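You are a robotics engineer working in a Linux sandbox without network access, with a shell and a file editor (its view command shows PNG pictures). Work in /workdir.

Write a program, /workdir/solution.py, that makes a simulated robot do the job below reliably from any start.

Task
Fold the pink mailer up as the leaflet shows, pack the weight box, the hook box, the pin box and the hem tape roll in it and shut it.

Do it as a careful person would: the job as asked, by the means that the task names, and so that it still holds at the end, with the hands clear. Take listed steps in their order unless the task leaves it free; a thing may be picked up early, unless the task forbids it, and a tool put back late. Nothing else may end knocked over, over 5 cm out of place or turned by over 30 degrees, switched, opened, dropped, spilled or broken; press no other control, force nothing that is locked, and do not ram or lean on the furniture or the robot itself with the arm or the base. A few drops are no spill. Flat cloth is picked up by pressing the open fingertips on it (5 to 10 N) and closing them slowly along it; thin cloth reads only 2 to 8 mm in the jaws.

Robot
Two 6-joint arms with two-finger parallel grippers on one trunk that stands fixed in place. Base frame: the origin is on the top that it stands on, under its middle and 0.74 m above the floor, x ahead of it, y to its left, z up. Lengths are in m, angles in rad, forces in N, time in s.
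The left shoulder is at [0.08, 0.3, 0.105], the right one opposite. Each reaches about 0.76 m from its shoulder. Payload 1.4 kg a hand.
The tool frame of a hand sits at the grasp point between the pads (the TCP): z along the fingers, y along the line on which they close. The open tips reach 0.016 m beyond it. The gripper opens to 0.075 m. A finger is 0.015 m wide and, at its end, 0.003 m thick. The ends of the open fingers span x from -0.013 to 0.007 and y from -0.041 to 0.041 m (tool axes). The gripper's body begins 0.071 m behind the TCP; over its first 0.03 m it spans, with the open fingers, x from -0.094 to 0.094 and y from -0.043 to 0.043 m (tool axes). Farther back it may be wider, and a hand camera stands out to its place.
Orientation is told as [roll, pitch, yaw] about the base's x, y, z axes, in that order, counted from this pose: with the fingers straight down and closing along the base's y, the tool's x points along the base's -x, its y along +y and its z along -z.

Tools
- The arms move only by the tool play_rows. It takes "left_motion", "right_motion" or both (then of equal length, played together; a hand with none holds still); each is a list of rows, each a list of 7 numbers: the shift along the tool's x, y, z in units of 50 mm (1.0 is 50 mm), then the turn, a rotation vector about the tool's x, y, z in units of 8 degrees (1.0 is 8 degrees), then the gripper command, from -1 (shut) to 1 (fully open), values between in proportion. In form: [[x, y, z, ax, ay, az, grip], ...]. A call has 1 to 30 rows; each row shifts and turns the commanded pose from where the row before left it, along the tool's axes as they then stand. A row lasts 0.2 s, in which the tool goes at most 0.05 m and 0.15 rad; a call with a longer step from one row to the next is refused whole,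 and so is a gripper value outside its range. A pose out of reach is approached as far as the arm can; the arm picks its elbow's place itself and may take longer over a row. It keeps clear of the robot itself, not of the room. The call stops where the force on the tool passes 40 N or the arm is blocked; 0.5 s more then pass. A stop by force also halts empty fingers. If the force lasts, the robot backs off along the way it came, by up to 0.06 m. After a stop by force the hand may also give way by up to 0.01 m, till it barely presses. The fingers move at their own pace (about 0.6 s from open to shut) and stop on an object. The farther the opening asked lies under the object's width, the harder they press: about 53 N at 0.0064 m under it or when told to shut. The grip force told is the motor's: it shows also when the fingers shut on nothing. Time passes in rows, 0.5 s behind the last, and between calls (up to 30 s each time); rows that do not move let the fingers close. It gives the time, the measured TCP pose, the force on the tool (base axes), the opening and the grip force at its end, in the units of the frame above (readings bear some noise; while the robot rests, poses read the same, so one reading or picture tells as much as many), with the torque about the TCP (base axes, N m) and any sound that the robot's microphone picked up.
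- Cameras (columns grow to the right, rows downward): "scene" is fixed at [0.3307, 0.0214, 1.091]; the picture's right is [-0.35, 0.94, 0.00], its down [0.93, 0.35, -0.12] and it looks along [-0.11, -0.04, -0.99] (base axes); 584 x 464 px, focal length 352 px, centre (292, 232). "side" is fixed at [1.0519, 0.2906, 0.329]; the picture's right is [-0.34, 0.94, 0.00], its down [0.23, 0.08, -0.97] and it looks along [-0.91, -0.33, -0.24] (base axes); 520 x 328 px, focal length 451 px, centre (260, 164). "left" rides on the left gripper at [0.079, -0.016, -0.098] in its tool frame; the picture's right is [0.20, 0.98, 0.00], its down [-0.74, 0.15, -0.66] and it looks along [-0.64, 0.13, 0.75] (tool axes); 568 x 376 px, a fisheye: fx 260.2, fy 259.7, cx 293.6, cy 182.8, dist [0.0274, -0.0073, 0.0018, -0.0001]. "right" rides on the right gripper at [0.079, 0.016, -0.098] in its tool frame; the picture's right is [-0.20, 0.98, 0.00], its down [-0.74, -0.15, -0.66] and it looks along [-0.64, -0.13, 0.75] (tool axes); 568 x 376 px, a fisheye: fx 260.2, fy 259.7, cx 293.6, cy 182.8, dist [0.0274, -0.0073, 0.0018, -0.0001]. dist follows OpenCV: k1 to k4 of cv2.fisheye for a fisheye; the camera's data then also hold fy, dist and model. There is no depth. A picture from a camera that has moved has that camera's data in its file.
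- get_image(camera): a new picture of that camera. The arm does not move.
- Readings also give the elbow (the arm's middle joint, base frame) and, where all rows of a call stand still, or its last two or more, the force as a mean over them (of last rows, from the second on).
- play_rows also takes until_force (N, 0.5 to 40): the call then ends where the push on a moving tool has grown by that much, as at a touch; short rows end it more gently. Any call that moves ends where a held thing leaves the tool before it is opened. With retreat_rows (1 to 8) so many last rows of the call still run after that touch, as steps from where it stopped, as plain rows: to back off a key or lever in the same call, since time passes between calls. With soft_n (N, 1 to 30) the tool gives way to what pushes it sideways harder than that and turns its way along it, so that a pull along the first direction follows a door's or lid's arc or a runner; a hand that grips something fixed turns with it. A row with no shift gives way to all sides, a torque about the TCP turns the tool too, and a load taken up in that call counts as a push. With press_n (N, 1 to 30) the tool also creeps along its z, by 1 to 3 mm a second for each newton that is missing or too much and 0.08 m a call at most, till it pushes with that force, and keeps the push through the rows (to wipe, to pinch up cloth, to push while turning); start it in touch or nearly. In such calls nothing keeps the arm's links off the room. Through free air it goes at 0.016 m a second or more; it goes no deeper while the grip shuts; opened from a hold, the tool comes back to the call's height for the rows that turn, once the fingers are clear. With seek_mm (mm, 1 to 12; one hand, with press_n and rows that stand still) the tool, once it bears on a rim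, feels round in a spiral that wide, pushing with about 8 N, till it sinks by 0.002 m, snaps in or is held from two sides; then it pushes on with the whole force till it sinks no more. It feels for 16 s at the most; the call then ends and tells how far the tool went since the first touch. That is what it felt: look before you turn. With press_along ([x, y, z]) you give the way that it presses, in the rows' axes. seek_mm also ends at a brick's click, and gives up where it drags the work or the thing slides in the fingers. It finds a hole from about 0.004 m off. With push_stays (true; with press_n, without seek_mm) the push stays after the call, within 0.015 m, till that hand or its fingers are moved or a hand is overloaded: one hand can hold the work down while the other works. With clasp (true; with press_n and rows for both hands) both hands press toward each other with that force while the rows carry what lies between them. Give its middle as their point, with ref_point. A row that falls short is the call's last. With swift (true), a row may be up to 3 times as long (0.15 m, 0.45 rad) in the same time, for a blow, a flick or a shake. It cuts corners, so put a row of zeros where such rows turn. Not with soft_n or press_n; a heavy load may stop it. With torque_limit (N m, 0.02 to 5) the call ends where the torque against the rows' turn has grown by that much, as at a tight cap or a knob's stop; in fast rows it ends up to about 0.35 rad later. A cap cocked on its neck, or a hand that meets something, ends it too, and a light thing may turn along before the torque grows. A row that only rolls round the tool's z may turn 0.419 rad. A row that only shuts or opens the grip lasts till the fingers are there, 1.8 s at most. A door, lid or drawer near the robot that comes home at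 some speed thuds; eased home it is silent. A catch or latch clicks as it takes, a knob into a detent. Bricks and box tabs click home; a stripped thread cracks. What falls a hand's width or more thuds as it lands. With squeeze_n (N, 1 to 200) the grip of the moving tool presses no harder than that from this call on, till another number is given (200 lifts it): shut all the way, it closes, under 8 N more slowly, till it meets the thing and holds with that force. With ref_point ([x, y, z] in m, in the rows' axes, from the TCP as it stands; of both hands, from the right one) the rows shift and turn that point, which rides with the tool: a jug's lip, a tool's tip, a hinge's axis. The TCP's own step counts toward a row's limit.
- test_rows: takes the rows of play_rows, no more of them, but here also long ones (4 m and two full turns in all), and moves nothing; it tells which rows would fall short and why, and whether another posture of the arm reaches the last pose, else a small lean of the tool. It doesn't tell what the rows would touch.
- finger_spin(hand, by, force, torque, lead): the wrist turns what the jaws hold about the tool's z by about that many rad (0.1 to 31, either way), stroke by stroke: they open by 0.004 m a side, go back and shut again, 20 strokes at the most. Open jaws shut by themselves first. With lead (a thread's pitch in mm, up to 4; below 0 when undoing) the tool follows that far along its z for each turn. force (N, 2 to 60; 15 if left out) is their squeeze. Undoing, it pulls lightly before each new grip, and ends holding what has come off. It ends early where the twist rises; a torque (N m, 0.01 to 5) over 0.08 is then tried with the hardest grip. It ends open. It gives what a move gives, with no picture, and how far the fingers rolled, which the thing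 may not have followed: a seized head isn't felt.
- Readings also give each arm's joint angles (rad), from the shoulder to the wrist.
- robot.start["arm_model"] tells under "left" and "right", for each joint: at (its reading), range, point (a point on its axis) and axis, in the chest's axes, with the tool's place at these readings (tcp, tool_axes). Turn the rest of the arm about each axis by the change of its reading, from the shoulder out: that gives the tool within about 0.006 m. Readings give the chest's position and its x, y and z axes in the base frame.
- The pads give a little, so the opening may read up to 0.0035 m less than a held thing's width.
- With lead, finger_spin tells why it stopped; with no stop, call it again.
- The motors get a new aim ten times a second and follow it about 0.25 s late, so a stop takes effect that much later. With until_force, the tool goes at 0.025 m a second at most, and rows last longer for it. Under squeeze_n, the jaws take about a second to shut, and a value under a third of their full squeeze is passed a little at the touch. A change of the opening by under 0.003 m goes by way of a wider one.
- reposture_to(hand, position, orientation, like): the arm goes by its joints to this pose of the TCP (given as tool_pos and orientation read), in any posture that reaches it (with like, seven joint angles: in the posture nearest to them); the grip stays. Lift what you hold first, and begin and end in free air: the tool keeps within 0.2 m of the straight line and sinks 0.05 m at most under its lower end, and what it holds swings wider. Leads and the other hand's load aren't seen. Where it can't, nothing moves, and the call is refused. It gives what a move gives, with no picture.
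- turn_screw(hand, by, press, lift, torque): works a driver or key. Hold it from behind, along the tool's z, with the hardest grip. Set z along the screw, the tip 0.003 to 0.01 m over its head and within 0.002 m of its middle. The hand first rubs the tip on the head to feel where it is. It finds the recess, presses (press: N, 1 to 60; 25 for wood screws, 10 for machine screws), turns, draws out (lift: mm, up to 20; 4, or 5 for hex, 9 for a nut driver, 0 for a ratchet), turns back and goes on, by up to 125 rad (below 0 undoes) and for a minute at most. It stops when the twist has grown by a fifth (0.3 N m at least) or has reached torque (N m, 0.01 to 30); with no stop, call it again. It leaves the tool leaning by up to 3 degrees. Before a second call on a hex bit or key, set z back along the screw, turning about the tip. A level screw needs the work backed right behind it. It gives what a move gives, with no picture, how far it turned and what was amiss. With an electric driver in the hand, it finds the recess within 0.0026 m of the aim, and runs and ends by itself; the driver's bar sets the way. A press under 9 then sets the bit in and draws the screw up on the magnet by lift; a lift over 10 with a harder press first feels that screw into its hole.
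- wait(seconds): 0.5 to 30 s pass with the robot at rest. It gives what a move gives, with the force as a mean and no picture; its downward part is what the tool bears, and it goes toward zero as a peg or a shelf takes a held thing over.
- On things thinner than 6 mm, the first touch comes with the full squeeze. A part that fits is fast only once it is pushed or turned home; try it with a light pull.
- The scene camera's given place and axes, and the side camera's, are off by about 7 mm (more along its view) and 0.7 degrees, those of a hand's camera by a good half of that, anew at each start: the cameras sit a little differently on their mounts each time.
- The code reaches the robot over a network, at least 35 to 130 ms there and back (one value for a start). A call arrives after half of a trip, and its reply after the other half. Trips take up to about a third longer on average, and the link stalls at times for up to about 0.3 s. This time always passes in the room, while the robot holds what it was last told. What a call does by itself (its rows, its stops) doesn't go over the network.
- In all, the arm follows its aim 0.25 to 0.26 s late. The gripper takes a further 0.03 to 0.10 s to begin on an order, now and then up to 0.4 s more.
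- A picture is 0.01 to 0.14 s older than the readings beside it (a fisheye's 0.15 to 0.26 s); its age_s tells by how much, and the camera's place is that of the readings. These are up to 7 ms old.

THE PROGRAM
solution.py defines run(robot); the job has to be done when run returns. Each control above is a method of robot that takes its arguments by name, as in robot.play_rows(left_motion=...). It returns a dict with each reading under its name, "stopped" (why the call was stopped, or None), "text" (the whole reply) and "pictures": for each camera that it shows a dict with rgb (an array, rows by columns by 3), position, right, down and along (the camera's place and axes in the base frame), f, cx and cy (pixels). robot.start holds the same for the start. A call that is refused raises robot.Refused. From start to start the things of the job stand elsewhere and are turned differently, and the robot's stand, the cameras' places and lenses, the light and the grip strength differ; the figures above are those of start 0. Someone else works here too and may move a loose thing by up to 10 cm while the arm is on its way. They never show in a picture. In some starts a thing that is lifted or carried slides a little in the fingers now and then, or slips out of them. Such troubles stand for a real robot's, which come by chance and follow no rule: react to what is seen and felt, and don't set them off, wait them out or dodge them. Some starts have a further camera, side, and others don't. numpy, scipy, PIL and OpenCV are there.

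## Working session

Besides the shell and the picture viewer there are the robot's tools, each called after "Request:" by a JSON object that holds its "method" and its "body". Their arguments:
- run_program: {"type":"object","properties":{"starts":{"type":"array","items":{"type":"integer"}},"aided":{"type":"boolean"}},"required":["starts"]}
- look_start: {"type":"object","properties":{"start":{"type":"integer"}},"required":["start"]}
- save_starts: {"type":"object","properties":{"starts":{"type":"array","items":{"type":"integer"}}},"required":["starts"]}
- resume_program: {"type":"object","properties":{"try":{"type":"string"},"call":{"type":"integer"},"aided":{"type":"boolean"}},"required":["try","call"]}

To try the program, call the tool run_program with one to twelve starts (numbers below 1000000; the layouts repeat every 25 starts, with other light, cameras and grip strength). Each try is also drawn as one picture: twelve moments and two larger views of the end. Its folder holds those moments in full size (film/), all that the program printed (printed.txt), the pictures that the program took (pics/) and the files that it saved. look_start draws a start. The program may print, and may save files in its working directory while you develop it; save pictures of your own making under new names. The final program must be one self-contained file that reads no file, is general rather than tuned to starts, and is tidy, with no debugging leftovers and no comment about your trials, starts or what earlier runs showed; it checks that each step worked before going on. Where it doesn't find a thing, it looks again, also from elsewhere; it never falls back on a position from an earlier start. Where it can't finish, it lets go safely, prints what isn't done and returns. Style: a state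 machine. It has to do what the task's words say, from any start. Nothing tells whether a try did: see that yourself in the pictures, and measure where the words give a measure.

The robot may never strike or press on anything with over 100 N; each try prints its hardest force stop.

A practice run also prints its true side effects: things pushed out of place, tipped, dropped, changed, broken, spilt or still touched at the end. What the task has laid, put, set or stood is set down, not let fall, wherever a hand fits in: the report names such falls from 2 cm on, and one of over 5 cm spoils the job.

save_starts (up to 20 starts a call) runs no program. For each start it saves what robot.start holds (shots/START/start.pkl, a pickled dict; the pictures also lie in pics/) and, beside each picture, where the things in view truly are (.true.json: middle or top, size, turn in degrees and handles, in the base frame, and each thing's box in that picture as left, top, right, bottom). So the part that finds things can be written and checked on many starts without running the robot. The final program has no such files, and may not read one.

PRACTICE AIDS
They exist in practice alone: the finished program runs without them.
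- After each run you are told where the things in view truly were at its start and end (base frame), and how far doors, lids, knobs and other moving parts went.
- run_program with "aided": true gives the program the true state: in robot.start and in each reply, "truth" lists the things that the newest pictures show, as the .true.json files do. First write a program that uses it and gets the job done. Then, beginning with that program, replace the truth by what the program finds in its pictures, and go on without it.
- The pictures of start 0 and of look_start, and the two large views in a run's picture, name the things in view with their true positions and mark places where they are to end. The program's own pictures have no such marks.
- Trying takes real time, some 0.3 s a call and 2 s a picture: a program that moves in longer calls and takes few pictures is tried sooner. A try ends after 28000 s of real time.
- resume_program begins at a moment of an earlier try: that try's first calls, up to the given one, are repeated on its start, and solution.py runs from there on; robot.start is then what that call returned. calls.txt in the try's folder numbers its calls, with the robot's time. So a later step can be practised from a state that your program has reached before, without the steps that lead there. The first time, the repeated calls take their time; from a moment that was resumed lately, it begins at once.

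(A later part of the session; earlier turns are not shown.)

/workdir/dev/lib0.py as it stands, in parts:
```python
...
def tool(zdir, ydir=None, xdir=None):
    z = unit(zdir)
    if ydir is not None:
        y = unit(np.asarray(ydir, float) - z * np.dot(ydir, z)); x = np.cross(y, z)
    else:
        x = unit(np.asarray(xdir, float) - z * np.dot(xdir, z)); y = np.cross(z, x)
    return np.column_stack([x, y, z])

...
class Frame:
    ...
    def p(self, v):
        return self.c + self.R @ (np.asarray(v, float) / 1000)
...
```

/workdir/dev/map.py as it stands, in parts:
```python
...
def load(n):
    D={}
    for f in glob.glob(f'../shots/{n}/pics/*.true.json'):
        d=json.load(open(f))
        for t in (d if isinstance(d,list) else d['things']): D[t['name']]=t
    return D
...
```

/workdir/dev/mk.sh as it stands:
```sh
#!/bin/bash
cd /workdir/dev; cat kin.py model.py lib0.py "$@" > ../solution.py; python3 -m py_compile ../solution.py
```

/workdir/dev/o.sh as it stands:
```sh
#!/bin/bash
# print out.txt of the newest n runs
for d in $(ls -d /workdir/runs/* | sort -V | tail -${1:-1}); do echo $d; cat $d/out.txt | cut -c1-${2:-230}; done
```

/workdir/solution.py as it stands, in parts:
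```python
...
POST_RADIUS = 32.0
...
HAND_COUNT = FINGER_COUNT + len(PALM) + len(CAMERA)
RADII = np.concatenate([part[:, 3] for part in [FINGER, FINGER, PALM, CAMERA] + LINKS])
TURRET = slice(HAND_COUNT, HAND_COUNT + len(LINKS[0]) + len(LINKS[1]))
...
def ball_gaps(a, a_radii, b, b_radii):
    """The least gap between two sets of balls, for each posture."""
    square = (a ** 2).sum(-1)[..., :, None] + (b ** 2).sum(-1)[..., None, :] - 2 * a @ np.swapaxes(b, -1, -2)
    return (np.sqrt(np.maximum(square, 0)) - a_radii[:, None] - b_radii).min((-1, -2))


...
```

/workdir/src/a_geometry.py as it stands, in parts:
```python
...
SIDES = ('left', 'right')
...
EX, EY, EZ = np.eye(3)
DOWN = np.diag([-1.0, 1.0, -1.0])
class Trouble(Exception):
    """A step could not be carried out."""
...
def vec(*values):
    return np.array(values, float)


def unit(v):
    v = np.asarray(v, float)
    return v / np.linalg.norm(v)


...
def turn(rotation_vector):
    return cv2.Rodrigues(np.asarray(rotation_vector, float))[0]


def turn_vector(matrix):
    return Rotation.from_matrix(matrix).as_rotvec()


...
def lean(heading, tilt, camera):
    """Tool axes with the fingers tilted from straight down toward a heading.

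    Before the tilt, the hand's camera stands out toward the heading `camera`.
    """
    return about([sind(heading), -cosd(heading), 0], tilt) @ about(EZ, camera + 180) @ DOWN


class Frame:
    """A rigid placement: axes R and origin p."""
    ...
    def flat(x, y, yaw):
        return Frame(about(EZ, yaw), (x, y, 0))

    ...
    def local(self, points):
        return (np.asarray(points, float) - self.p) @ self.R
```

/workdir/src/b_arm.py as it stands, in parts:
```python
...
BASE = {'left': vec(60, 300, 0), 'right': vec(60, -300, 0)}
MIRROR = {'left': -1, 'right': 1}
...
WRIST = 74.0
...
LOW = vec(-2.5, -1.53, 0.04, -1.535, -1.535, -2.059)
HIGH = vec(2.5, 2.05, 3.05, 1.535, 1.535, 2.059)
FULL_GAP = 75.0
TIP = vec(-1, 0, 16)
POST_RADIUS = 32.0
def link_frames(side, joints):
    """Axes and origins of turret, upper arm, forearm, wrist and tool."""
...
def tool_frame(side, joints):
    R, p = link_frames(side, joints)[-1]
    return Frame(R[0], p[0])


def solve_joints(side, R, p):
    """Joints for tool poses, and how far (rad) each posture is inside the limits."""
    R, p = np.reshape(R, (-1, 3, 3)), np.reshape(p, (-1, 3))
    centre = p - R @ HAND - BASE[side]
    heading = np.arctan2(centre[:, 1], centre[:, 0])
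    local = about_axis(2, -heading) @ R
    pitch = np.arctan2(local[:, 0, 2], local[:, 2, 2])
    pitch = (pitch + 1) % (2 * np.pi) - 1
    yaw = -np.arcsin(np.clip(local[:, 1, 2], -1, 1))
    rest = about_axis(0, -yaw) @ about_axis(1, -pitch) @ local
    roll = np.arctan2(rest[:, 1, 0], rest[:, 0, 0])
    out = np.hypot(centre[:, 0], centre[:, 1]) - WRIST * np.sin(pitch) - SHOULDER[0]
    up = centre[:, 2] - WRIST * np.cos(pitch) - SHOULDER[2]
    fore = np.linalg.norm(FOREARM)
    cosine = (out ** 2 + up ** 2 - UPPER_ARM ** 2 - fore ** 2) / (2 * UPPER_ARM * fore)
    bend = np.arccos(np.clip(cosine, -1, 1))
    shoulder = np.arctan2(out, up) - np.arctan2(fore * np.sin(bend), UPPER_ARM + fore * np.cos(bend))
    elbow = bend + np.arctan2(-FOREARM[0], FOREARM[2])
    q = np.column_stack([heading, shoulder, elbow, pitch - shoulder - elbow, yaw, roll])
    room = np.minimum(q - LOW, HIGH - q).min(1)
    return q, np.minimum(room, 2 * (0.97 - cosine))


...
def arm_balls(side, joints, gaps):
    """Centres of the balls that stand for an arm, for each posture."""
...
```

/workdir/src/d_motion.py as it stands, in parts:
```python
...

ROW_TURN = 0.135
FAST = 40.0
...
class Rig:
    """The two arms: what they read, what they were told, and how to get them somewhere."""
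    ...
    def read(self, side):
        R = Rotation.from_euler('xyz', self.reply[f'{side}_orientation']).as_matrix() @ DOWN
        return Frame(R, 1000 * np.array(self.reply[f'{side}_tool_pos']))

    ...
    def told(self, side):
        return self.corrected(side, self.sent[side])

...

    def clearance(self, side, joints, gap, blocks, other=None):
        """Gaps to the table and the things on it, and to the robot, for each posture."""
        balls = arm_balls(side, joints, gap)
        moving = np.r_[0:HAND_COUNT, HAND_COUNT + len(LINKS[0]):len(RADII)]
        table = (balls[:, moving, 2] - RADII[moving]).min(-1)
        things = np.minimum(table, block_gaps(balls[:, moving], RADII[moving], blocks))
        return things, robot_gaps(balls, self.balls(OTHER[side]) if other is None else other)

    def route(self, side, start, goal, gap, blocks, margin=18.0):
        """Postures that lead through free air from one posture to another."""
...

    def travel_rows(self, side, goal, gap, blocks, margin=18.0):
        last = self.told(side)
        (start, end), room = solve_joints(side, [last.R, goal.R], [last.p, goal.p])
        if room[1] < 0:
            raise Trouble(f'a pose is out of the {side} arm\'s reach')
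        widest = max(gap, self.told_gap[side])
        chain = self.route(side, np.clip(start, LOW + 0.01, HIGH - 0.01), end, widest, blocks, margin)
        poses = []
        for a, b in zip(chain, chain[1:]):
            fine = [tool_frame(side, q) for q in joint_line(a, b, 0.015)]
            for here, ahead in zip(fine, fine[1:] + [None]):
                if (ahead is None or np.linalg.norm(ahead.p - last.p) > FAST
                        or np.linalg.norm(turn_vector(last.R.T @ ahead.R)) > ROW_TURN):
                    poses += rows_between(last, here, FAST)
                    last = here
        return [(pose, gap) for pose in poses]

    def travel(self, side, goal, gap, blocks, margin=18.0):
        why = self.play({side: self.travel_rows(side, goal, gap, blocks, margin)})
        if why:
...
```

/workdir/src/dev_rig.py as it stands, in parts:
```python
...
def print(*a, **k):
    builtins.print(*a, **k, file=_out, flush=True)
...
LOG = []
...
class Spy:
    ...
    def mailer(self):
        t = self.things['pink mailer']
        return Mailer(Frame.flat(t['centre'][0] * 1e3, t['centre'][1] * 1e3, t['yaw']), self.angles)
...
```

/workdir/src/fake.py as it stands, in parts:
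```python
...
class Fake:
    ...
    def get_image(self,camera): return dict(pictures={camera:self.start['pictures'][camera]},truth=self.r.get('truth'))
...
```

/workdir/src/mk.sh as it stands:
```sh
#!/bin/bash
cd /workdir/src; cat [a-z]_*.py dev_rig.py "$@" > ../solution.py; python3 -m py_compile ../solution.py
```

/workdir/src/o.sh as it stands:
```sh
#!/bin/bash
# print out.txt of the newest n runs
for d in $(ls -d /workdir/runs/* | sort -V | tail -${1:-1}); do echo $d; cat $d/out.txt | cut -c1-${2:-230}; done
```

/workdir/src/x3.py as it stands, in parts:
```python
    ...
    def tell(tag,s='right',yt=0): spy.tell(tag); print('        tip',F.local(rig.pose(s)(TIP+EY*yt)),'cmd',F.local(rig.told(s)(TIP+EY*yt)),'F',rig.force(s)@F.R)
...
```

```bash
cd /workdir/src
cat > v3.py <<'E'
for f in ('a_geometry','b_arm','c_mailer','d_motion'): exec(open(f+'.py').read())
import pickle,glob
np.set_printoptions(precision=2,suppress=True,linewidth=200)
def jac(side,q):
    T=tool_frame(side,q); J=np.zeros((6,6))
    for j in range(6):
        U=tool_frame(side,q+np.eye(6)[j]*1e-5); J[:,j]=np.r_[(U.p-T.p)/1e3,turn_vector(U.R@T.R.T)]/1e-5
    return J
def data(runs):
  out=[]
  for run in runs:
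    L=pickle.load(open(run+'/log.pkl','rb')); rig=Rig.__new__(Rig); rig.reply=L[0]['r']; sent={s:rig.read(s) for s in SIDES}
    for e in L[1:]:
        if e['name']!='play_rows': continue
        prev=rig.reply; rig.reply=e['r']
        if e['r']['stopped']: sent={s:rig.read(s) for s in SIDES}; continue
        for s in SIDES:
            m=e['kw'].get(s+'_motion')
            if not m: continue
            P=[sent[s]]
            for r in np.array(m): P.append(P[-1]@Frame(turn(r[3:6]*np.radians(8)),r[:3]*50))
            sent[s]=P[-1]; Q=solve_joints(s,[p.R for p in P],[p.p for p in P])[0]; T=rig.read(s); q=solve_joints(s,T.R,T.p)[0][0]
            tau=jac(s,q).T@np.r_[e['r'][s+'_wrist_force'],e['r'][s+'_ft_torque']]
            out.append((run,s,Q,q,tau))
  return out
if __name__=='__main__':
  D=data(sorted(glob.glob('../runs/02[0-3]*')))
  for s in SIDES:
    E=np.array([q-Q[-1] for r,ss,Q,q,t in D if ss==s]); T=np.array([t for r,ss,Q,q,t in D if ss==s])
    for j in range(6):
        A=np.c_[E[:,j],np.ones(len(E))]; x=np.linalg.lstsq(A,T[:,j],rcond=None)[0]; print(s,j,'k',x,'res',np.std(A@x-T[:,j]).round(2),'tau sd',T[:,j].std().round(2))
  for run in ('020_start4','020_start29'):
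   for s in SIDES:
    S=[(np.sign(Q[-1]-Q[-3 if len(Q)>2 else 0]),np.degrees(q-Q[-1])) for r,ss,Q,q,t in D if ss==s and run in r]; sg=np.array([a for a,b in S]); er=np.array([b for a,b in S])
    X=[np.linalg.lstsq(np.c_[sg[:,j],np.ones(len(sg))],er[:,j],rcond=None)[0] for j in range(6)]
    print(run,s,'lag',np.array(X)[:,0],'off',np.array(X)[:,1],'res',np.array([np.std(er[:,j]-sg[:,j]*X[j][0]) for j in range(6)]))
E
python3 v3.py
```

```text
left 0 k [12.7  -0.09] res 0.23 tau sd 0.24
left 1 k [24.7  -0.13] res 0.49 tau sd 0.6
left 2 k [26.85 -0.05] res 0.35 tau sd 0.52
left 3 k [ 2.3  -0.02] res 0.3 tau sd 0.31
left 4 k [5.96 0.01] res 0.12 tau sd 0.13
left 5 k [2.95 0.  ] res 0.06 tau sd 0.06
right 0 k [47.48 -0.02] res 0.3 tau sd 0.46
right 1 k [20.12 -0.19] res 0.56 tau sd 0.61
right 2 k [34.91 -0.16] res 0.41 tau sd 0.65
right 3 k [-4.41 -0.1 ] res 0.31 tau sd 0.32
right 4 k [11.58 -0.03] res 0.13 tau sd 0.24
right 5 k [ 4.06 -0.03] res 0.07 tau sd 0.08
020_start4 left lag [-0.16 -0.47 -0.7  -0.6  -0.43 -0.51] off [ 0.02  0.07  0.18 -0.19 -0.01  0.02] res [0.16 0.45 0.35 0.24 0.15 0.19]
020_start4 right lag [-0.23 -0.62 -0.38 -0.27 -0.42 -0.44] off [-0.05  0.2   0.07 -0.09  0.1   0.04] res [0.22 0.31 0.36 0.27 0.13 0.21]
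020_start29 left lag [-0.34 -0.53 -0.59 -0.47 -0.48 -0.43] off [ 0.01  0.15  0.15 -0.06 -0.02 -0.03] res [0.15 0.34 0.33 0.24 0.11 0.25]
020_start29 right lag [-0.26 -0.59 -0.49 -0.35 -0.4  -0.46] off [-0.04  0.07  0.11 -0.02  0.04 -0.  ] res [0.19 0.17 0.35 0.32 0.12 0.23]
```

```bash
cd /workdir/src; cat > v4.py <<'E'
exec(open('v3.py').read().split("if __name__")[0])
for r,s,Q,q,t in data(sorted(glob.glob('../runs/02[1-3]*'))):
    dq=q-Q[-1]
    if np.abs(t).max()>1: print(r[8:11],s,'dq',np.degrees(dq),'tau',t,'k',(t/dq).round(0))
E
python3 v4.py; python3 - <<'E'
import pickle
s=pickle.load(open('/workdir/shots/4/start.pkl','rb')); print(s.keys()); print(s['text'][:1500])
E
```

```text
021 left dq [-0.18 -1.44 -1.28  1.85 -0.27 -0.46] tau [-0.29 -1.04 -0.58  0.23 -0.2   0.01] k [92. 41. 26.  7. 42. -2.]
022 left dq [-0.13 -1.62 -2.04  2.37 -0.99 -0.53] tau [-0.72 -2.31 -1.25  0.41 -0.34 -0.02] k [327.  82.  35.  10.  20.   2.]
022 right dq [ 0.15 -0.8  -1.84  2.02  0.57  0.52] tau [-0.22 -1.94 -1.51  0.01  0.19  0.01] k [-84. 140.  47.   0.  19.   1.]
022 right dq [-0.4   0.14 -1.33  0.96  1.53 -0.63] tau [-0.54 -0.92 -1.01 -0.29  0.3  -0.11] k [  77. -385.   44.  -17.   11.   10.]
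022 right dq [-1.39  0.11 -1.02  0.66  3.7  -1.46] tau [-1.52 -1.37 -1.58 -0.48  0.86 -0.25] k [  63. -699.   89.  -42.   13.   10.]
022 right dq [-0.81  1.27  0.61 -1.77  3.71 -0.88] tau [-1.41  0.24  0.08 -0.12  0.75 -0.2 ] k [100.  11.   7.   4.  12.  13.]
022 right dq [-0.99  1.23  0.96 -2.09  3.7  -1.18] tau [-0.91  1.15  0.73 -0.19  0.49 -0.22] k [53. 54. 44.  5.  8. 10.]
023 left dq [-0.31 -1.98 -2.04  2.17 -1.63  0.  ] tau [-0.61 -2.25 -1.43  0.23 -0.4   0.03] k [ 113.   65.   40.    6.   14. 1891.]
023 right dq [-0.05 -0.87 -1.78  1.74  0.45  0.42] tau [-0.32 -1.86 -1.47 -0.02  0.28 -0.02] k [347. 123.  47.  -1.  35.  -3.]
023 right dq [-1.08 -0.02 -0.78  0.44  2.5  -1.26] tau [-1.17 -0.65 -1.24 -0.68  0.64 -0.21] k [  62. 2127.   91.  -88.   15.   10.]
023 right dq [ 0.03 -0.78 -1.84  1.82  0.33  0.1 ] tau [ 0.31 -2.48 -1.94 -0.03  0.    0.09] k [521. 182.  60.  -1.   0.  47.]
023 right dq [-1.65  0.17 -1.11  0.72  4.37 -1.84] tau [-2.14 -0.05 -0.23 -0.17  1.14 -0.29] k [ 74. -15.  12. -13.  15.   9.]
dict_keys(['stopped', 'text', 't', 'left_tool_pos', 'left_orientation', 'left_wrist_force', 'left_ft_torque', 'left_finger_gap', 'left_gripper_force', 'left_joint angles', 'left_elbow', 'right_tool_pos', 'right_orientation', 'right_wrist_force', 'right_ft_torque', 'right_finger_gap', 'right_gripper_force', 'right_joint angles', 'right_elbow', 'chest position', 'chest axes', 'pictures', 'arm_model'])
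t: 0.0
left_tool_pos: [0.3958, 0.2953, 0.1129]
left_orientation: [-0.008, 0.021, 0.002]
left_wrist_force: [0.9, -0.5, -0.4]
left_ft_torque: [0.0, -0.04, 0.02]
left_finger_gap: 0.075
left_gripper_force: 0.1
left_joint angles: [0.009, 0.442, 0.0, 1.337, 1.384, 1.562, 0.01]
left_elbow: [0.1929, 0.299, 0.344]
right_tool_pos: [0.397, -0.2953, 0.1191]
right_orientation: [0.009, 0.032, 0.0]
right_wrist_force: [-0.7, 0.5, -0.3]
right_ft_torque: [0.0, 0.02, 0.01]
right_finger_gap: 0.075
right_gripper_force: 0.0
right_joint angles: [0.009, 0.459, 0.0, 1.288, 1.426, 1.562, 0.009]
right_elbow: [0.1969, -0.2991, 0.342]
chest position: [0.0002, 0.0001, 0.1049]
chest axes: [[1.0, 0.0, 0.0], [0.0, 1.0, 0.0], [0.0, 0.0, 1.0]]
```

```bash
cd /workdir/src; python3 - <<'E'
s=open('b_arm.py').read()
s=s.replace('''FULL_GAP = 75.0
''','''STIFFNESS = vec(80, 80, 80, 10, 10, 10) * 1000
DRAG = np.radians([0.22, 0.5, 0.5, 0.4, 0.38, 0.4])
FULL_GAP = 75.0
''')
s=s.replace('''def solve_joints(''','''def joint_axes(side, joints):
    """The direction of each joint's axis, and a point on it."""
    _, (upper, shoulder), (_, elbow), (wrist, pitch), (tool, _) = ((R[0], p[0]) for R, p in link_frames(side, joints))
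    centre = pitch + wrist[:, 2] * WRIST
    return (np.array([EZ, upper[:, 1], upper[:, 1], upper[:, 1], wrist[:, 0], tool[:, 2]]),
            np.array([BASE[side], shoulder, elbow, pitch, centre, centre]))


def point_motion(side, joints, point):
    """How a point on the hand moves with each joint (6 by 3)."""
    axes, places = joint_axes(side, joints)
    return np.cross(axes, point - places)


def solve_joints(''')
open('b_arm.py','w').write(s)
s=open('d_motion.py').read()
a=s.index('ROW_TURN'); b=s.index('    def clearance(')
s=s[:a]+'''ROW_TURN = 0.115
FAST, STEADY, SLOW = 38.0, 10.0, 4.0


class Aim:
    """A tool pose to pass through, with the finger gap, the pace (mm a row) and the fingertips' push (N)."""

    def __init__(self, pose, gap, step=STEADY, push=(0, 0, 0)):
        self.pose, self.gap, self.step, self.push = pose, gap, step, np.array(push, float)


def between(start, end, share):
    """The tool pose a share of the way from one to another, the fingertips going straight."""
    R = start.R @ turn(turn_vector(start.R.T @ end.R) * share)
    return Frame(R, start(TIP) * (1 - share) + end(TIP) * share - R @ TIP)


def row_count(start, end, step, swing=ROW_TURN):
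    distance = max(np.linalg.norm(end.p - start.p), np.linalg.norm(end(TIP) - start(TIP)))
    return max(1, int(np.ceil(max(distance / step, np.linalg.norm(turn_vector(start.R.T @ end.R)) / swing))))


def joint_line(a, b, step=0.07):
    return np.linspace(a, b, int(np.abs(b - a).max() / step) + 2)


def joints_of(side, pose):
    return solve_joints(side, pose.R, pose.p)[0][0]


class Rig:
    """The two arms. Poses are true ones: the joints' bias, drag and give are made up for."""

    def __init__(self, robot):
        self.robot = robot
        self.reply = robot.start
        self.bias = {side: np.zeros(6) for side in SIDES}
        self.slack = {side: np.zeros(6) for side in SIDES}
        self.sent, self.told = {}, {}
        for side in SIDES:
            self.take_over(side, min(FULL_GAP, self.gap(side)))
        self.random = np.random.default_rng(0)

    def take_over(self, side, gap):
        self.sent[side] = self.read(side)
        self.told[side] = Aim(self.pose(side), gap)

    def read(self, side):
        R = Rotation.from_euler('xyz', self.reply[f'{side}_orientation']).as_matrix() @ DOWN
        return Frame(R, 1000 * np.array(self.reply[f'{side}_tool_pos']))

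    def gap(self, side):
        return 1000 * self.reply[f'{side}_finger_gap']

    def joints(self, side):
        return joints_of(side, self.read(side)) + self.bias[side]

    def pose(self, side):
        return tool_frame(side, self.joints(side))

    def balls(self, side):
        return arm_balls(side, self.joints(side), self.gap(side))

    def call(self, name, **arguments):
        try:
            return getattr(self.robot, name)(**arguments)
        except self.robot.Refused as refusal:
            raise Trouble(f'{name} was refused: {refusal}')

    def rest(self, seconds=0.5):
        self.reply = self.call('wait', seconds=seconds)

    def rows(self, side, way):
        """One aim for each row of a way."""
        last, rows = self.told[side], []
        for aim in way:
            count = max(row_count(last.pose, aim.pose, aim.step), int(np.linalg.norm(aim.push - last.push) / 3))
            for share in np.arange(1, count + 1) / count:
                rows.append(Aim(between(last.pose, aim.pose, share), last.gap + (aim.gap - last.gap) * share,
                                aim.step, last.push + (aim.push - last.push) * share))
            last = aim
        return rows

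    def command(self, side, aim):
        """The pose to ask for so that the soft, dragging joints come to rest at the aim."""
        q = joints_of(side, aim.pose)
        self.slack[side] = np.clip(self.slack[side] + 3 * (q - joints_of(side, self.told[side].pose)) / DRAG, -1, 1)
        self.told[side] = aim
        give = point_motion(side, q, aim.pose(TIP)) @ aim.push / STIFFNESS
        return tool_frame(side, np.clip(q - self.bias[side] + DRAG * self.slack[side] + give, LOW, HIGH))

    def play(self, rows, **options):
        """Play rows of aims for one hand or both; the shorter list waits at its end."""
        motions = {side: [] for side in rows}
        for k in range(max(map(len, rows.values()))):
            aims = {side: some[min(k, len(some) - 1)] for side, some in rows.items()}
            goals = {side: self.command(side, aim) for side, aim in aims.items()}
            for left in range(max(row_count(self.sent[side], goals[side], 48, 0.147) for side in rows), 0, -1):
                for side, aim in aims.items():
                    pose, self.sent[side] = self.sent[side], between(self.sent[side], goals[side], 1 / left)
                    spin = np.degrees(turn_vector(pose.R.T @ self.sent[side].R))
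                    grip = np.clip(2 * aim.gap / FULL_GAP - 1, -1, 1)
                    motions[side].append([float(v) for v in (*pose.local(self.sent[side].p) / 50, *spin / 8, grip)])
        for first in range(0, max(map(len, motions.values())), 30):
            part = {f'{side}_motion': motion[first:first + 30] for side, motion in motions.items()}
            self.reply = self.call('play_rows', **part, **options)
            why = self.reply['stopped'] or next((key for key in self.reply if 'out of reach' in key), None)
            if why:
                for side in SIDES if self.reply['stopped'] else rows:
                    self.take_over(side, self.told[side].gap)
                raise Trouble(f'the arm was held up: {why}')

    def move(self, side, way, **options):
        self.play({side: self.rows(side, way)}, **options)

    def load(self, side):
        """The push (N) that would explain how far the fingertips are from where they were sent."""
        q = self.joints(side)
        torque = (joints_of(side, self.sent[side]) + self.bias[side] - q) * STIFFNESS
        noise = DRAG * STIFFNESS
        motion = point_motion(side, q, self.pose(side)(TIP))
        return np.linalg.lstsq(motion / noise[:, None], torque / noise, rcond=None)[0]

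'''+s[b:]
a=s.index('    def travel_rows(')
s=s[:a]+'''    def travel_rows(self, side, goal, gap, blocks, margin=18.0):
        last = self.told[side].pose
        (start, end), room = solve_joints(side, [last.R, goal.R], [last.p, goal.p])
        if room[1] < 0:
            raise Trouble(f'a pose is out of the {side} arm\\'s reach')
        widest = max(gap, self.told[side].gap)
        chain = self.route(side, np.clip(start, LOW + 0.01, HIGH - 0.01), end, widest, blocks, margin)
        way = []
        for a, b in zip(chain, chain[1:]):
            fine = [tool_frame(side, q) for q in joint_line(a, b, 0.015)]
            for here, ahead in zip(fine, fine[1:] + [None]):
                if ahead is None or row_count(last, ahead, FAST) > 1:
                    way.append(Aim(here, gap, FAST))
                    last = here
        return self.rows(side, way)

    def travel(self, side, goal, gap, blocks, margin=18.0):
        self.play({side: self.travel_rows(side, goal, gap, blocks, margin)})
'''
open('d_motion.py','w').write(s)
E
cat > x1.py <<'E'
def tip_pose(R,point): return Frame(R,point-R@TIP)
def main(spy):
    rig=Rig(spy); M=spy.mailer(); rs=np.random.default_rng(1); F=M.frame
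    t=spy.things['notions order tray']; tray=(Frame.flat(t['centre'][0]*1e3,t['centre'][1]*1e3,t['yaw']),vec(-105,-82,0),vec(105,82,30))
    blocks=[tray,(F@Frame.flat(0,480,0),vec(-250,-110,0),vec(250,90,280))]
    for side in ('right','left'):
        done=0
        while done<9:
            R=lean(rs.uniform(-180,180),rs.uniform(0,45),rs.uniform(-180,180)); p=vec(rs.uniform(120,450),rs.uniform(-250,250),rs.uniform(30,170))
            T=Frame(R,p); q,room=solve_joints(side,R,p)
            if room[0]<.1 or min(g[0] for g in rig.clearance(side,q,75,blocks))<40: continue
            c=T([79,0,-98]); a=R@unit([-.64,-.13*MIRROR[side],.75])
            if a[2]>-.6 or np.linalg.norm(M.frame.local(c-a*c[2]/a[2])[:2]-[30,-20])>70 or c[2]<130: continue
            rig.travel(side,T,75 if done%3 else 0,blocks,30); e=rig.read(side).p-p; rig.rest(.5); spy.get_image(camera=side); done+=1
            print(side,np.degrees(rig.joints(side)-q[0]).round(2).tolist(),e,rig.read(side).p-p)
        spy.get_image(camera='scene')
        for P in (F([60,-30,0]),F([140,-40,0])):
            h=np.degrees(np.arctan2(*(P-BASE[side])[1::-1])); R=lean(h,15,h+180)
            rig.travel(side,tip_pose(R,P+EZ*28),0,blocks); rig.move(side,[Aim(tip_pose(R,P+EZ*0),0,SLOW),Aim(tip_pose(R,P+EZ*0),0,SLOW,(0,0,-12))]); spy.tell('touch'); print('   ',rig.pose(side)(TIP)-P,rig.load(side),rig.reply[side+'_wrist_force'])
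            LOG.append(dict(name='touch',n=spy.n,side=side,last=spy.last)); spy.get_image(camera=side)
            rig.move(side,[Aim(tip_pose(R,P+EZ*35),0)])
        if side=='right': rig.travel(side,Frame(DOWN,(400,-300,120)),75,blocks,30)
E
./mk.sh x1.py; python3 fake.py 0 11 6 | grep -v '^left\|^right\|^  [[ ] '
```

```text
   FAKE: robot gap 20, table gap 96
  [31 t=43] touch [92, -106, 2] 45.0 tilt 0 
  [35 t=48] touch [92, -106, 2] 45.0 tilt 0 
  [69 t=95] touch [92, -106, 2] 45.0 tilt 0 
  [73 t=100] touch [92, -106, 2] 45.0 tilt 0 
robot time 102 cpu 3.1
  [30 t=32] touch [140, 90, 2] 90.0 tilt 0 Traceback (most recent call last):
  File "/workdir/src/fake.py", line 36, in <module>
    f=Fake(load_start(a)); t=time.time(); main(Spy(f)); print('robot time',round(f.r['t']),'cpu',round(time.time()-t,1))
                                          ~~~~^^^^^^^^
  File "<string>", line 579, in main
  File "<string>", line 518, in travel
  File "<string>", line 505, in travel_rows
Trouble: a pose is out of the right arm's reach
```

```bash
cd /workdir/src; sed -i 's/for P in (F(\[60,-30,0\]),F(\[140,-40,0\])):/for P in (F([20,-50,0]),F([-40,-90,0]) if side=="right" else F([120,-40,0])):/' x1.py; ./mk.sh x1.py; python3 fake.py 0 11 6 | grep -v '^left\|^right\|^  [[ ] \|touch'
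```

```text
   FAKE: robot gap 20, table gap 96
   FAKE: robot gap -5, table gap 93
   FAKE: robot gap -22, table gap 62
   FAKE: robot gap -17, table gap 80
   FAKE: robot gap -31, table gap 104
   FAKE: robot gap -42, table gap 64
   FAKE: robot gap -32, table gap 81
   FAKE: robot gap -16, table gap 136
robot time 102 cpu 3.1
   FAKE: robot gap 19, table gap 82
   FAKE: robot gap 19, table gap 58
   FAKE: robot gap -44, table gap 94
   FAKE: robot gap -44, table gap 58
   FAKE: robot gap -49, table gap 75
robot time 110 cpu 2.6
   FAKE: robot gap 8, table gap 60
   FAKE: robot gap 13, table gap 78
robot time 114 cpu 2.3
```

```bash
cd /workdir/src; sed -i 's/for P in (F(\[20,-50,0\]),F(\[-40,-90,0\]) if side=="right" else F(\[120,-40,0\])):/for P in (F([50,-50,0]),F([20,-95,0]) if side=="right" else F([120,-40,0])):/' x1.py; ./mk.sh x1.py; python3 fake.py 0 11 6 | grep -v '^left\|^right\|^  [[ ] \|touch'
```

```text
   FAKE: robot gap 20, table gap 96
   FAKE: robot gap 5, table gap 61
   FAKE: robot gap 11, table gap 79
   FAKE: robot gap -16, table gap 104
   FAKE: robot gap -31, table gap 63
   FAKE: robot gap -27, table gap 80
robot time 101 cpu 2.9
   FAKE: robot gap 19, table gap 82
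   FAKE: robot gap 10, table gap 94
   FAKE: robot gap -3, table gap 58
   FAKE: robot gap 0, table gap 76
   FAKE: robot gap -44, table gap 94
   FAKE: robot gap -44, table gap 58
   FAKE: robot gap -49, table gap 75
robot time 111 cpu 2.4
robot time 114 cpu 2.0
```

```bash
cd /workdir/src; cat > t.py <<'E'
exec(open('/workdir/solution.py').read()); print=builtins.print
side='left'
for P in (vec(163,-106,0),vec(205,-50,0),vec(190,140,0)):
    h=np.degrees(np.arctan2(*(P-BASE[side])[1::-1])); R=lean(h,15,h+180); T=tip_pose(R,P); q=joints_of(side,T); b=arm_balls(side,q,0)
    post=(np.hypot(b[0,:,0],b[0,:,1])-RADII-POST_RADIUS); o=arm_balls('right',joints_of('right',Frame(DOWN,(400,-300,120))),75)
    print(q.round(2).tolist(),post.min(),post.argmin(),ball_gaps(b[:,:HAND_COUNT],RADII[:HAND_COUNT],b[:,TURRET],RADII[TURRET]),ball_gaps(b,RADII,o,RADII))
E
python3 t.py; python3 fake.py 0 | tail -22
```

```text
[-1.32, 0.53, 1.58, 0.77, -0.0, -0.0] 66.87332681760796 82 [192.2] [84.5]
[-1.18, 0.38, 1.8, 0.7, -0.0, 0.0] 102.4625263184198 82 [172.4] [157.]
[-0.89, -0.27, 2.49, 0.66, -0.0, 0.0] 157.1555282520756 100 [12.8] [330.3]
  [31 t=43] touch [92, -106, 2] 45.0 tilt 0 
    [-12.3 -24.9 -18.4] [ 0.  0. -0.] [0.4, -0.6, -0.1]
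   FAKE: robot gap 11, table gap 79
   FAKE: robot gap -16, table gap 104
   FAKE: robot gap -31, table gap 63
  [35 t=48] touch [92, -106, 2] 45.0 tilt 0 
    [-15.1 -22.2 -16.7] [ 0.  0. -0.] [0.4, -0.6, -0.1]
   FAKE: robot gap -27, table gap 80
left [-0.22, -0.5, 0.5, -0.4, 0.38, 0.4] [-2.3 -0.8  0.6] [-2.3 -0.8  0.6]
left [0.22, -0.5, 0.5, -0.4, 0.38, 0.4] [-0.   0.4  0.5] [-0.   0.4  0.5]
left [-0.22, -0.5, 0.5, -0.4, -0.38, 0.4] [-0.7  0.3  1.3] [-0.7  0.3  1.3]
left [-0.22, 0.5, -0.5, 0.4, 0.38, -0.4] [-2.2 -1.1 -0.9] [-2.2 -1.1 -0.9]
left [0.22, 0.5, -0.5, -0.4, 0.38, -0.4] [ 3.2 -2.6 -0.2] [ 3.2 -2.6 -0.2]
left [-0.22, 0.5, -0.5, 0.4, -0.38, 0.4] [-0.  -0.5 -1.1] [-0.  -0.5 -1.1]
left [-0.22, -0.5, 0.5, -0.4, -0.38, -0.4] [-0.5  0.5  0.2] [-0.5  0.5  0.2]
left [0.22, -0.5, 0.5, -0.4, -0.38, 0.4] [2.1 1.3 0.9] [2.1 1.3 0.9]
left [-0.22, 0.5, -0.5, 0.4, -0.38, -0.4] [-0.4 -0.4 -0.5] [-0.4 -0.4 -0.5]
  [69 t=94] touch [92, -106, 2] 45.0 tilt 0 
    [ -7.7  30.4 -38.2] [ 0. -0. -0.] [0.6, 0.2, 0.0]
  [73 t=100] touch [92, -106, 2] 45.0 tilt 0 
    [-12.   28.4 -32.9] [ 0. -0. -0.] [0.6, 0.2, 0.0]
robot time 101 cpu 1.9
```

```bash
cd /workdir/src; sed -i 's/R=lean(h,15,h+180)/R=lean(h,5,h+90 if side=="right" else h+180)/; s/Aim(tip_pose(R,P+EZ\*0),0,SLOW),Aim(tip_pose(R,P+EZ\*0),0,SLOW,(0,0,-12))/Aim(tip_pose(R,P-EZ*4),0,SLOW),Aim(tip_pose(R,P-EZ*4),0,SLOW,(0,0,-8))/' x1.py; ./mk.sh x1.py; python3 fake.py 0 11 6 | grep -v '^left\|^right\|^  [[ ] \|touch'
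```

```text
   FAKE: robot gap 20, table gap 96
robot time 100 cpu 1.9
   FAKE: robot gap 19, table gap 82
   FAKE: robot gap -18, table gap 102
   FAKE: robot gap -30, table gap 62
   FAKE: robot gap -28, table gap 79
robot time 112 cpu 2.0
robot time 117 cpu 1.4
```

```bash
cd /workdir/src; sed -i 's/else F(\[120,-40,0\]))/else F([-30,-40,0]) if F.yaw>60 else F([120,-40,0]))/' x1.py; ./mk.sh x1.py; python3 fake.py 11 | grep -v '^left\|^right\|^  [[ ] \|touch'
```

```text
   FAKE: robot gap 19, table gap 82
robot time 112 cpu 2.1
```

Request:
{"method": "run_program", "body": {"starts": [0,11,6], "aided": true}}

```text
start 0: the program ran to its end; ended at 117 s after 75 calls; force stops 0; side effects: none; picture: runs/024_start0/film.png
truly, at the start (base frame, m): pink mailer middle [0.092, -0.106, 0.002], turned 45.0 degrees; weight box middle [0.339, 0.238, 0.014], turned -42.0 degrees; pink mailer inside top [0.089, -0.103, 0.003], turned 45.0 degrees; hook box middle [0.41, 0.164, 0.015], turned -49.0 degrees; pin box middle [0.395, 0.292, 0.014], turned -44.0 degrees; hem tape roll middle [0.466, 0.219, 0.015], turned -46.0 degrees; notions order tray middle [0.402, 0.228, 0.005], turned -46.0 degrees; bobbin cover middle [0.481, 0.403, 0.018], turned 45.0 degrees; thread guide post middle [0.431, 0.445, 0.027], turned 45.0 degrees; bobbin case middle [0.544, 0.332, 0.007], turned 45.0 degrees; pin rack middle [0.484, 0.442, 0.009], turned 45.0 degrees; spool felt middle [0.528, 0.45, 0.015], turned 45.0 degrees; spool pin middle [0.481, 0.495, 0.051], turned 45.0 degrees; wound bobbin middle [0.594, 0.382, 0.006], turned 45.0 degrees; hem guide middle [0.629, 0.31, 0.008], turned 45.0 degrees; pink mailer right front ear middle [0.247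, -0.086, 0.002], turned to -0.0 degrees (shut 90.0, open 0.0)
truly, at the end (base frame, m): pink mailer middle [0.091, -0.106, 0.002], turned 45.0 degrees; weight box middle [0.339, 0.238, 0.014], turned -42.0 degrees; pink mailer inside top [0.089, -0.103, 0.003], turned 45.0 degrees; hook box middle [0.41, 0.164, 0.015], turned -49.0 degrees; pin box middle [0.395, 0.292, 0.014], turned -44.0 degrees; hem tape roll middle [0.466, 0.219, 0.015], turned -46.0 degrees; pink mailer right outer wall middle [0.184, -0.014, 0.002], turned to 0.0 degrees (shut 90.0, open 0.0); pink mailer right front ear middle [0.246, -0.086, 0.002], turned to 0.0 degrees (shut 90.0, open 0.0); pink mailer right wall top middle [0.21, 0.012, 0.002], turned to 0.1 degrees (shut 90.0, open 0.0); pink mailer right inner wall middle [0.235, 0.036, 0.002], turned to -0.0 degrees (shut 90.0, open 0.0); pink mailer right back ear middle [0.112, 0.048, 0.002], turned to 0.0 degrees (shut 90.0, open 0.0); pink mailer front wall middle [0.159, -0.174, 0.002], turned to 0.0 degrees (shut 90.0, open 0.0); pink mailer back wall middle [0.023, -0.038, 0.002], turned to -0.0 degrees (shut 90.0, open 0.0); pink mailer right lid wing middle [0.034, 0.109, 0.002], turned to 0.0 degrees (shut 90.0, open 0.0); pink mailer left front ear middle [0.071, -0.261, 0.002], turned to 0.0 degrees (shut 90.0, open 0.0); pink mailer left outer wall middle [-0.001, -0.199, 0.002], turned to 0.0 degrees (shut 90.0, open 0.0)
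truly, parts that move: pink mailer right front ear turns from 90 (shut) to 0 (open) degrees: -0 at the start, -0 to -0 on the way, 0 at the end; pink mailer right outer wall turns from 90 (shut) to 0 (open) degrees: 0 at the start, 0 to 0 on the way, 0 at the end; pink mailer right wall top turns from 90 (shut) to 0 (open) degrees: 0 at the start, 0 to 0.1 on the way, 0.1 at the end; pink mailer front wall turns from 90 (shut) to 0 (open) degrees: 0 at the start, 0 to 0 on the way, 0 at the end; pink mailer right back ear turns from 90 (shut) to 0 (open) degrees: 0 at the start, 0 to 0 on the way, 0 at the end; pink mailer back wall turns from 90 (shut) to 0 (open) degrees: -0 at the start, -0 to -0 on the way, -0 at the end; pink mailer right inner wall turns from 90 (shut) to 0 (open) degrees: 0 at the start, 0 to 0 on the way, -0 at the end; pink mailer left front ear turns from 90 (shut) to 0 (open) degrees: -0 at the start, -0 to -0 on the way, 0 at the end

start 11: the program ran to its end; ended at 130 s after 76 calls; force stops 0; side effects: none; picture: runs/024_start11/film.png
truly, at the start (base frame, m): pink mailer middle [0.14, 0.09, 0.002], turned 90.0 degrees; weight box middle [0.162, 0.475, 0.014], turned 96.0 degrees; pink mailer inside top [0.136, 0.09, 0.003], turned 90.0 degrees; hook box middle [0.159, 0.577, 0.015], turned 89.0 degrees; pin box middle [0.084, 0.473, 0.014], turned 94.0 degrees; hem tape roll middle [0.08, 0.575, 0.015], turned 92.0 degrees; pink mailer right front ear middle [0.235, 0.214, 0.002], turned to -0.0 degrees (shut 90.0, open 0.0); pink mailer right inner wall middle [0.14, 0.292, 0.002], turned to 0.0 degrees (shut 90.0, open 0.0); pink mailer right wall top middle [0.14, 0.257, 0.002], turned to 0.0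 degrees (shut 90.0, open 0.0); pink mailer front wall middle [0.236, 0.09, 0.002], turned to 0.0 degrees (shut 90.0, open 0.0); pink mailer right outer wall middle [0.14, 0.221, 0.002], turned to 0.0 degrees (shut 90.0, open 0.0); pink mailer left front ear middle [0.235, -0.034, 0.002], turned to -0.0 degrees (shut 90.0, open 0.0); pink mailer left inner wall middle [0.14, -0.112, 0.002], turned to 0.0 degrees (shut 90.0, open 0.0); pink mailer left wall top middle [0.14, -0.077, 0.002], turned to 0.0 degrees (shut 90.0, open 0.0); notions order tray middle [0.121, 0.525, 0.005], turned 92.0 degrees; pink mailer right back ear middle [0.045, 0.214, 0.002], turned to 0.0 degrees (shut 90.0, open 0.0)
truly, at the end (base frame, m): pink mailer middle [0.14, 0.09, 0.002], turned 90.0 degrees; weight box middle [0.162, 0.475, 0.014], turned 96.0 degrees; pink mailer inside top [0.136, 0.09, 0.003], turned 90.0 degrees; hook box middle [0.159, 0.577, 0.015], turned 89.0 degrees; pin box middle [0.084, 0.473, 0.014], turned 94.0 degrees; hem tape roll middle [0.08, 0.575, 0.015], turned 92.0 degrees; pink mailer front wall middle [0.236, 0.09, 0.002], turned to 0.0 degrees (shut 90.0, open 0.0); pink mailer left outer wall middle [0.14, -0.041, 0.002], turned to 0.0 degrees (shut 90.0, open 0.0); pink mailer left front ear middle [0.235, -0.034, 0.002], turned to 0.0 degrees (shut 90.0, open 0.0); pink mailer back wall middle [0.043, 0.09, 0.002], turned to -0.0 degrees (shut 90.0, open 0.0); pink mailer left wall top middle [0.14, -0.077, 0.002], turned to -0.0 degrees (shut 90.0, open 0.0); pink mailer right front ear middle [0.235, 0.214, 0.002], turned to 0.0 degrees (shut 90.0, open 0.0); pink mailer right outer wall middle [0.14, 0.221, 0.002], turned to 0.0 degrees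 (shut 90.0, open 0.0); pink mailer left back ear middle [0.045, -0.034, 0.002], turned to 0.0 degrees (shut 90.0, open 0.0); pink mailer left inner wall middle [0.14, -0.112, 0.002], turned to -0.0 degrees (shut 90.0, open 0.0); pink mailer right wall top middle [0.14, 0.257, 0.002], turned to -0.0 degrees (shut 90.0, open 0.0)
truly, parts that move: pink mailer right front ear turns from 90 (shut) to 0 (open) degrees: -0 at the start, -0 to -0 on the way, 0 at the end; pink mailer right inner wall turns from 90 (shut) to 0 (open) degrees: 0 at the start, 0 to 0 on the way, -0 at the end; pink mailer right wall top turns from 90 (shut) to 0 (open) degrees: 0 at the start, 0 to 0 on the way, -0 at the end; pink mailer front wall turns from 90 (shut) to 0 (open) degrees: 0 at the start, 0 to 0 on the way, 0 at the end; pink mailer right outer wall turns from 90 (shut) to 0 (open) degrees: 0 at the start, 0 to 0 on the way, 0 at the end; pink mailer left front ear turns from 90 (shut) to 0 (open) degrees: -0 at the start, -0 to -0 on the way, 0 at the end; pink mailer left inner wall turns from 90 (shut) to 0 (open) degrees: 0 at the start, 0 to 0 on the way, -0 at the end; pink mailer left wall top turns from 90 (shut) to 0 (open) degrees: 0 at the start, 0 to 0 on the way, -0 at the end

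start 6: the program ran to its end; ended at 134 s after 74 calls; force stops 0; side effects: none; picture: runs/024_start6/film.png
truly, at the start (base frame, m): pink mailer middle [0.163, -0.035, 0.002], turned 45.0 degrees; weight box middle [0.377, 0.382, 0.014], turned -78.0 degrees; pink mailer inside top [0.16, -0.033, 0.003], turned 45.0 degrees; hook box middle [0.391, 0.281, 0.015], turned -85.0 degrees; pin box middle [0.454, 0.393, 0.014], turned -80.0 degrees; hem tape roll middle [0.469, 0.292, 0.015], turned -82.0 degrees; notions order tray middle [0.422, 0.337, 0.005], turned -82.0 degrees; pink mailer right inner wall middle [0.306, 0.108, 0.002], turned to 0.0 degrees (shut 90.0, open 0.0); bobbin cover middle [0.552, 0.474, 0.018], turned 45.0 degrees; thread guide post middle [0.502, 0.516, 0.027], turned 45.0 degrees; bobbin case middle [0.615, 0.403, 0.007], turned 45.0 degrees; pink mailer right wall top middle [0.281, 0.083, 0.002], turned to 0.0 degrees (shut 90.0, open 0.0); pink mailer front wall middle [0.231, -0.103, 0.002], turned to 0.0 degrees (shut 90.0, open 0.0); pin rack middle [0.555, 0.513, 0.009], turned 45.0 degrees; pink mailer left front ear middle [0.143, -0.19, 0.002], turned to -0.0 degrees (shut 90.0, open 0.0); pink mailer right outer wall middle [0.255, 0.057, 0.002], turned to 0.0 degrees (shut 90.0, open 0.0)
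truly, at the end (base frame, m): pink mailer middle [0.162, -0.035, 0.002], turned 45.0 degrees; weight box middle [0.377, 0.382, 0.014], turned -78.0 degrees; pink mailer inside top [0.159, -0.033, 0.003], turned 45.0 degrees; hook box middle [0.391, 0.281, 0.015], turned -85.0 degrees; pin box middle [0.454, 0.393, 0.014], turned -80.0 degrees; hem tape roll middle [0.469, 0.292, 0.015], turned -82.0 degrees; pink mailer right outer wall middle [0.255, 0.057, 0.002], turned to -0.0 degrees (shut 90.0, open 0.0); pink mailer right wall top middle [0.28, 0.082, 0.002], turned to 0.1 degrees (shut 90.0, open 0.0); pink mailer right front ear middle [0.317, -0.015, 0.002], turned to 0.0 degrees (shut 90.0, open 0.0); pink mailer right inner wall middle [0.305, 0.107, 0.002], turned to -0.0 degrees (shut 90.0, open 0.0); pink mailer right back ear middle [0.183, 0.119, 0.002], turned to 0.0 degrees (shut 90.0, open 0.0); pink mailer front wall middle [0.23, -0.104, 0.002], turned to 0.0 degrees (shut 90.0, open 0.0); pink mailer back wall middle [0.094, 0.033, 0.002], turned to -0.0 degrees (shut 90.0, open 0.0); pink mailer right lid wing middle [0.105, 0.179, 0.002], turned to 0.0 degrees (shut 90.0, open 0.0); pink mailer left front ear middle [0.142, -0.19, 0.002], turned to 0.0 degrees (shut 90.0, open 0.0); pink mailer left outer wall middle [0.07, -0.128, 0.002], turned to 0.0 degrees (shut 90.0, open 0.0)
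truly, parts that move: pink mailer right inner wall turns from 90 (shut) to 0 (open) degrees: 0 at the start, 0 to 0 on the way, -0 at the end; pink mailer right wall top turns from 90 (shut) to 0 (open) degrees: 0 at the start, 0 to 0.1 on the way, 0.1 at the end; pink mailer front wall turns from 90 (shut) to 0 (open) degrees: 0 at the start, 0 to 0 on the way, 0 at the end; pink mailer left front ear turns from 90 (shut) to 0 (open) degrees: -0 at the start, -0 to -0 on the way, 0 at the end; pink mailer right outer wall turns from 90 (shut) to 0 (open) degrees: 0 at the start, 0 to 0 on the way, -0 at the end; pink mailer right front ear turns from 90 (shut) to 0 (open) degrees: -0 at the start, -0 to -0 on the way, 0 at the end; pink mailer left outer wall turns from 90 (shut) to 0 (open) degrees: 0 at the start, 0 to 0 on the way, 0 at the end; pink mailer back wall turns from 90 (shut) to 0 (open) degrees: -0 at the start, -0 to -0 on the way, -0 at the end
```

```bash
cd /workdir/src; ./o.sh 3 | awk '/^right|^left/{n++; if(n%3==0)print; next}{print}' | cut -c1-130
```

```text
/workdir/runs/024_start0
right [-0.15, 0.62, -0.15, 0.01, -0.26, 0.21] [-0.1  0.  -1.9] [-0.1  0.  -1.9]
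right [0.11, 0.2, -0.27, 0.31, -0.14, -0.15] [-0.6  0.5  0.4] [-0.6  0.4  0.4]
right [0.07, 0.55, -0.06, 0.04, 0.11, 0.17] [-0.2 -0.6 -1.3] [-0.2 -0.1 -1.6]
  [31 t=50] touch [92, -106, 2] 45.0 tilt 0 
    [-0.1 -1.   2.7] [ -0.6   3.4 -19.6] [0.3, -1.4, 16.5]
  [35 t=56] touch [92, -106, 2] 45.0 tilt 0 
    [-1.3 -0.6  1.6] [  0.    3.  -17.4] [0.3, -1.5, 17.4]
left [-0.05, 0.38, -0.25, 0.21, -0.06, -0.16] [ 0.2 -0.3 -1.1] [ 0.1 -0.4 -1.2]
left [0.17, -0.3, 0.06, 0.04, -0.06, -0.05] [1.2 0.8 1.9] [1.1 0.8 1.8]
left [-0.03, -0.28, 0.47, -0.18, -0.15, -0.06] [0.1 1.5 0.1] [ 0.   1.2 -0. ]
  [69 t=110] touch [91, -106, 2] 45.0 tilt 0 
    [-0.1 -0.2  4.5] [ -0.   -0.7 -13.5] [0.0, -1.3, 14.0]
  [73 t=115] touch [91, -106, 2] 45.0 tilt 0 
    [-1.2 -0.7  3.7] [  0.2  -0.6 -13.9] [0.7, -0.4, 15.2]
/workdir/runs/024_start6
right [-0.19, 0.09, -0.16, 0.28, -0.18, -0.02] [-0.3 -0.6  0.4] [-0.2 -0.5  0.4]
right [-0.17, 0.66, -0.5, 0.42, -0.13, 0.15] [ 1.1  0.5 -0.7] [ 0.7  0.3 -0.9]
right [-0.29, 0.42, -0.34, -0.11, -0.22, 0.34] [ 1.   1.2 -0.1] [ 1.   1.2 -0.1]
  [31 t=64] touch [163, -35, 2] 45.0 tilt 0 
    [ 0.4 -0.   3.9] [ -0.    2.7 -14.8] [-0.2, -0.7, 16.0]
  [35 t=69] touch [163, -35, 2] 45.0 tilt 0 
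    [-0.1  0.2  3.6] [  0.3   2.6 -15.5] [0.7, -2.0, 17.0]
left [-0.25, 0.04, -0.24, 0.34, -0.06, -0.18] [-1.1 -0.   1.1] [-1.3 -0.   1. ]
left [-0.02, 0.16, 0.16, -0.03, 0.16, 0.15] [-0.5  0.  -1.5] [-0.6  0.1 -1.5]
left [0.07, 0.47, -0.22, 0.01, 0.37, -0.04] [-0.  -1.1 -1.5] [-0.1 -1.1 -1.6]
  [68 t=127] touch [162, -36, 2] 45.0 tilt 0 
    [-0.7 -0.4  6.9] [  0.5  -0.8 -15.5] [-0.3, -1.3, 17.1]
  [72 t=132] touch [162, -36, 2] 45.0 tilt 0 
    [-0.8 -0.8  5. ] [  0.6  -0.7 -15.4] [1.8, -2.0, 16.5]
/workdir/runs/024_start11
right [0.09, 0.12, 0.09, 0.03, -0.18, 0.05] [-1.   0.5 -0.9] [-1.   0.3 -1.1]
right [-0.11, -0.35, 0.13, -0.04, -0.28, -0.02] [ 0.8 -1.1  1. ] [-0.2 -0.6  0.9]
right [-0.16, 0.01, 0.05, 0.02, -0.16, -0.17] [ 0.2  0.  -0.2] [ 0.2 -0.4 -0.3]
  [30 t=43] touch [140, 90, 2] 90.0 tilt 0 
    [-0.1 -1.6  5.3] [ -0.3   2.1 -13.4] [-0.4, -1.5, 13.0]
  [34 t=48] touch [140, 90, 2] 90.0 tilt 0 
    [ 0.8 -1.4  4.9] [  0.1   1.6 -12.7] [0.1, 0.3, 14.7]
left [-0.4, -0.42, 0.15, 0.02, 0.17, -0.36] [-1.6 -0.1  0.3] [-1.6  0.   0.3]
left [-0.1, 0.26, 0.16, -0.03, 0.21, 0.12] [-1.1 -0.1 -1.6] [-1.2  0.  -1.6]
left [0.25, -0.3, 0.11, 0.15, 0.26, 0.58] [-0.8  0.5  0.1] [-0.7  0.5  0.2]
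  [70 t=123] touch [140, 90, 2] 90.0 tilt 0 
    [-1.4  0.4  4.1] [  0.7  -0.4 -20. ] [0.1, 0.0, 20.8]
  [74 t=128] touch [140, 90, 2] 90.0 tilt 0 
    [-1.5  0.8  5.2] [  0.6  -0.6 -18.1] [-0.7, 0.3, 18.4]
```

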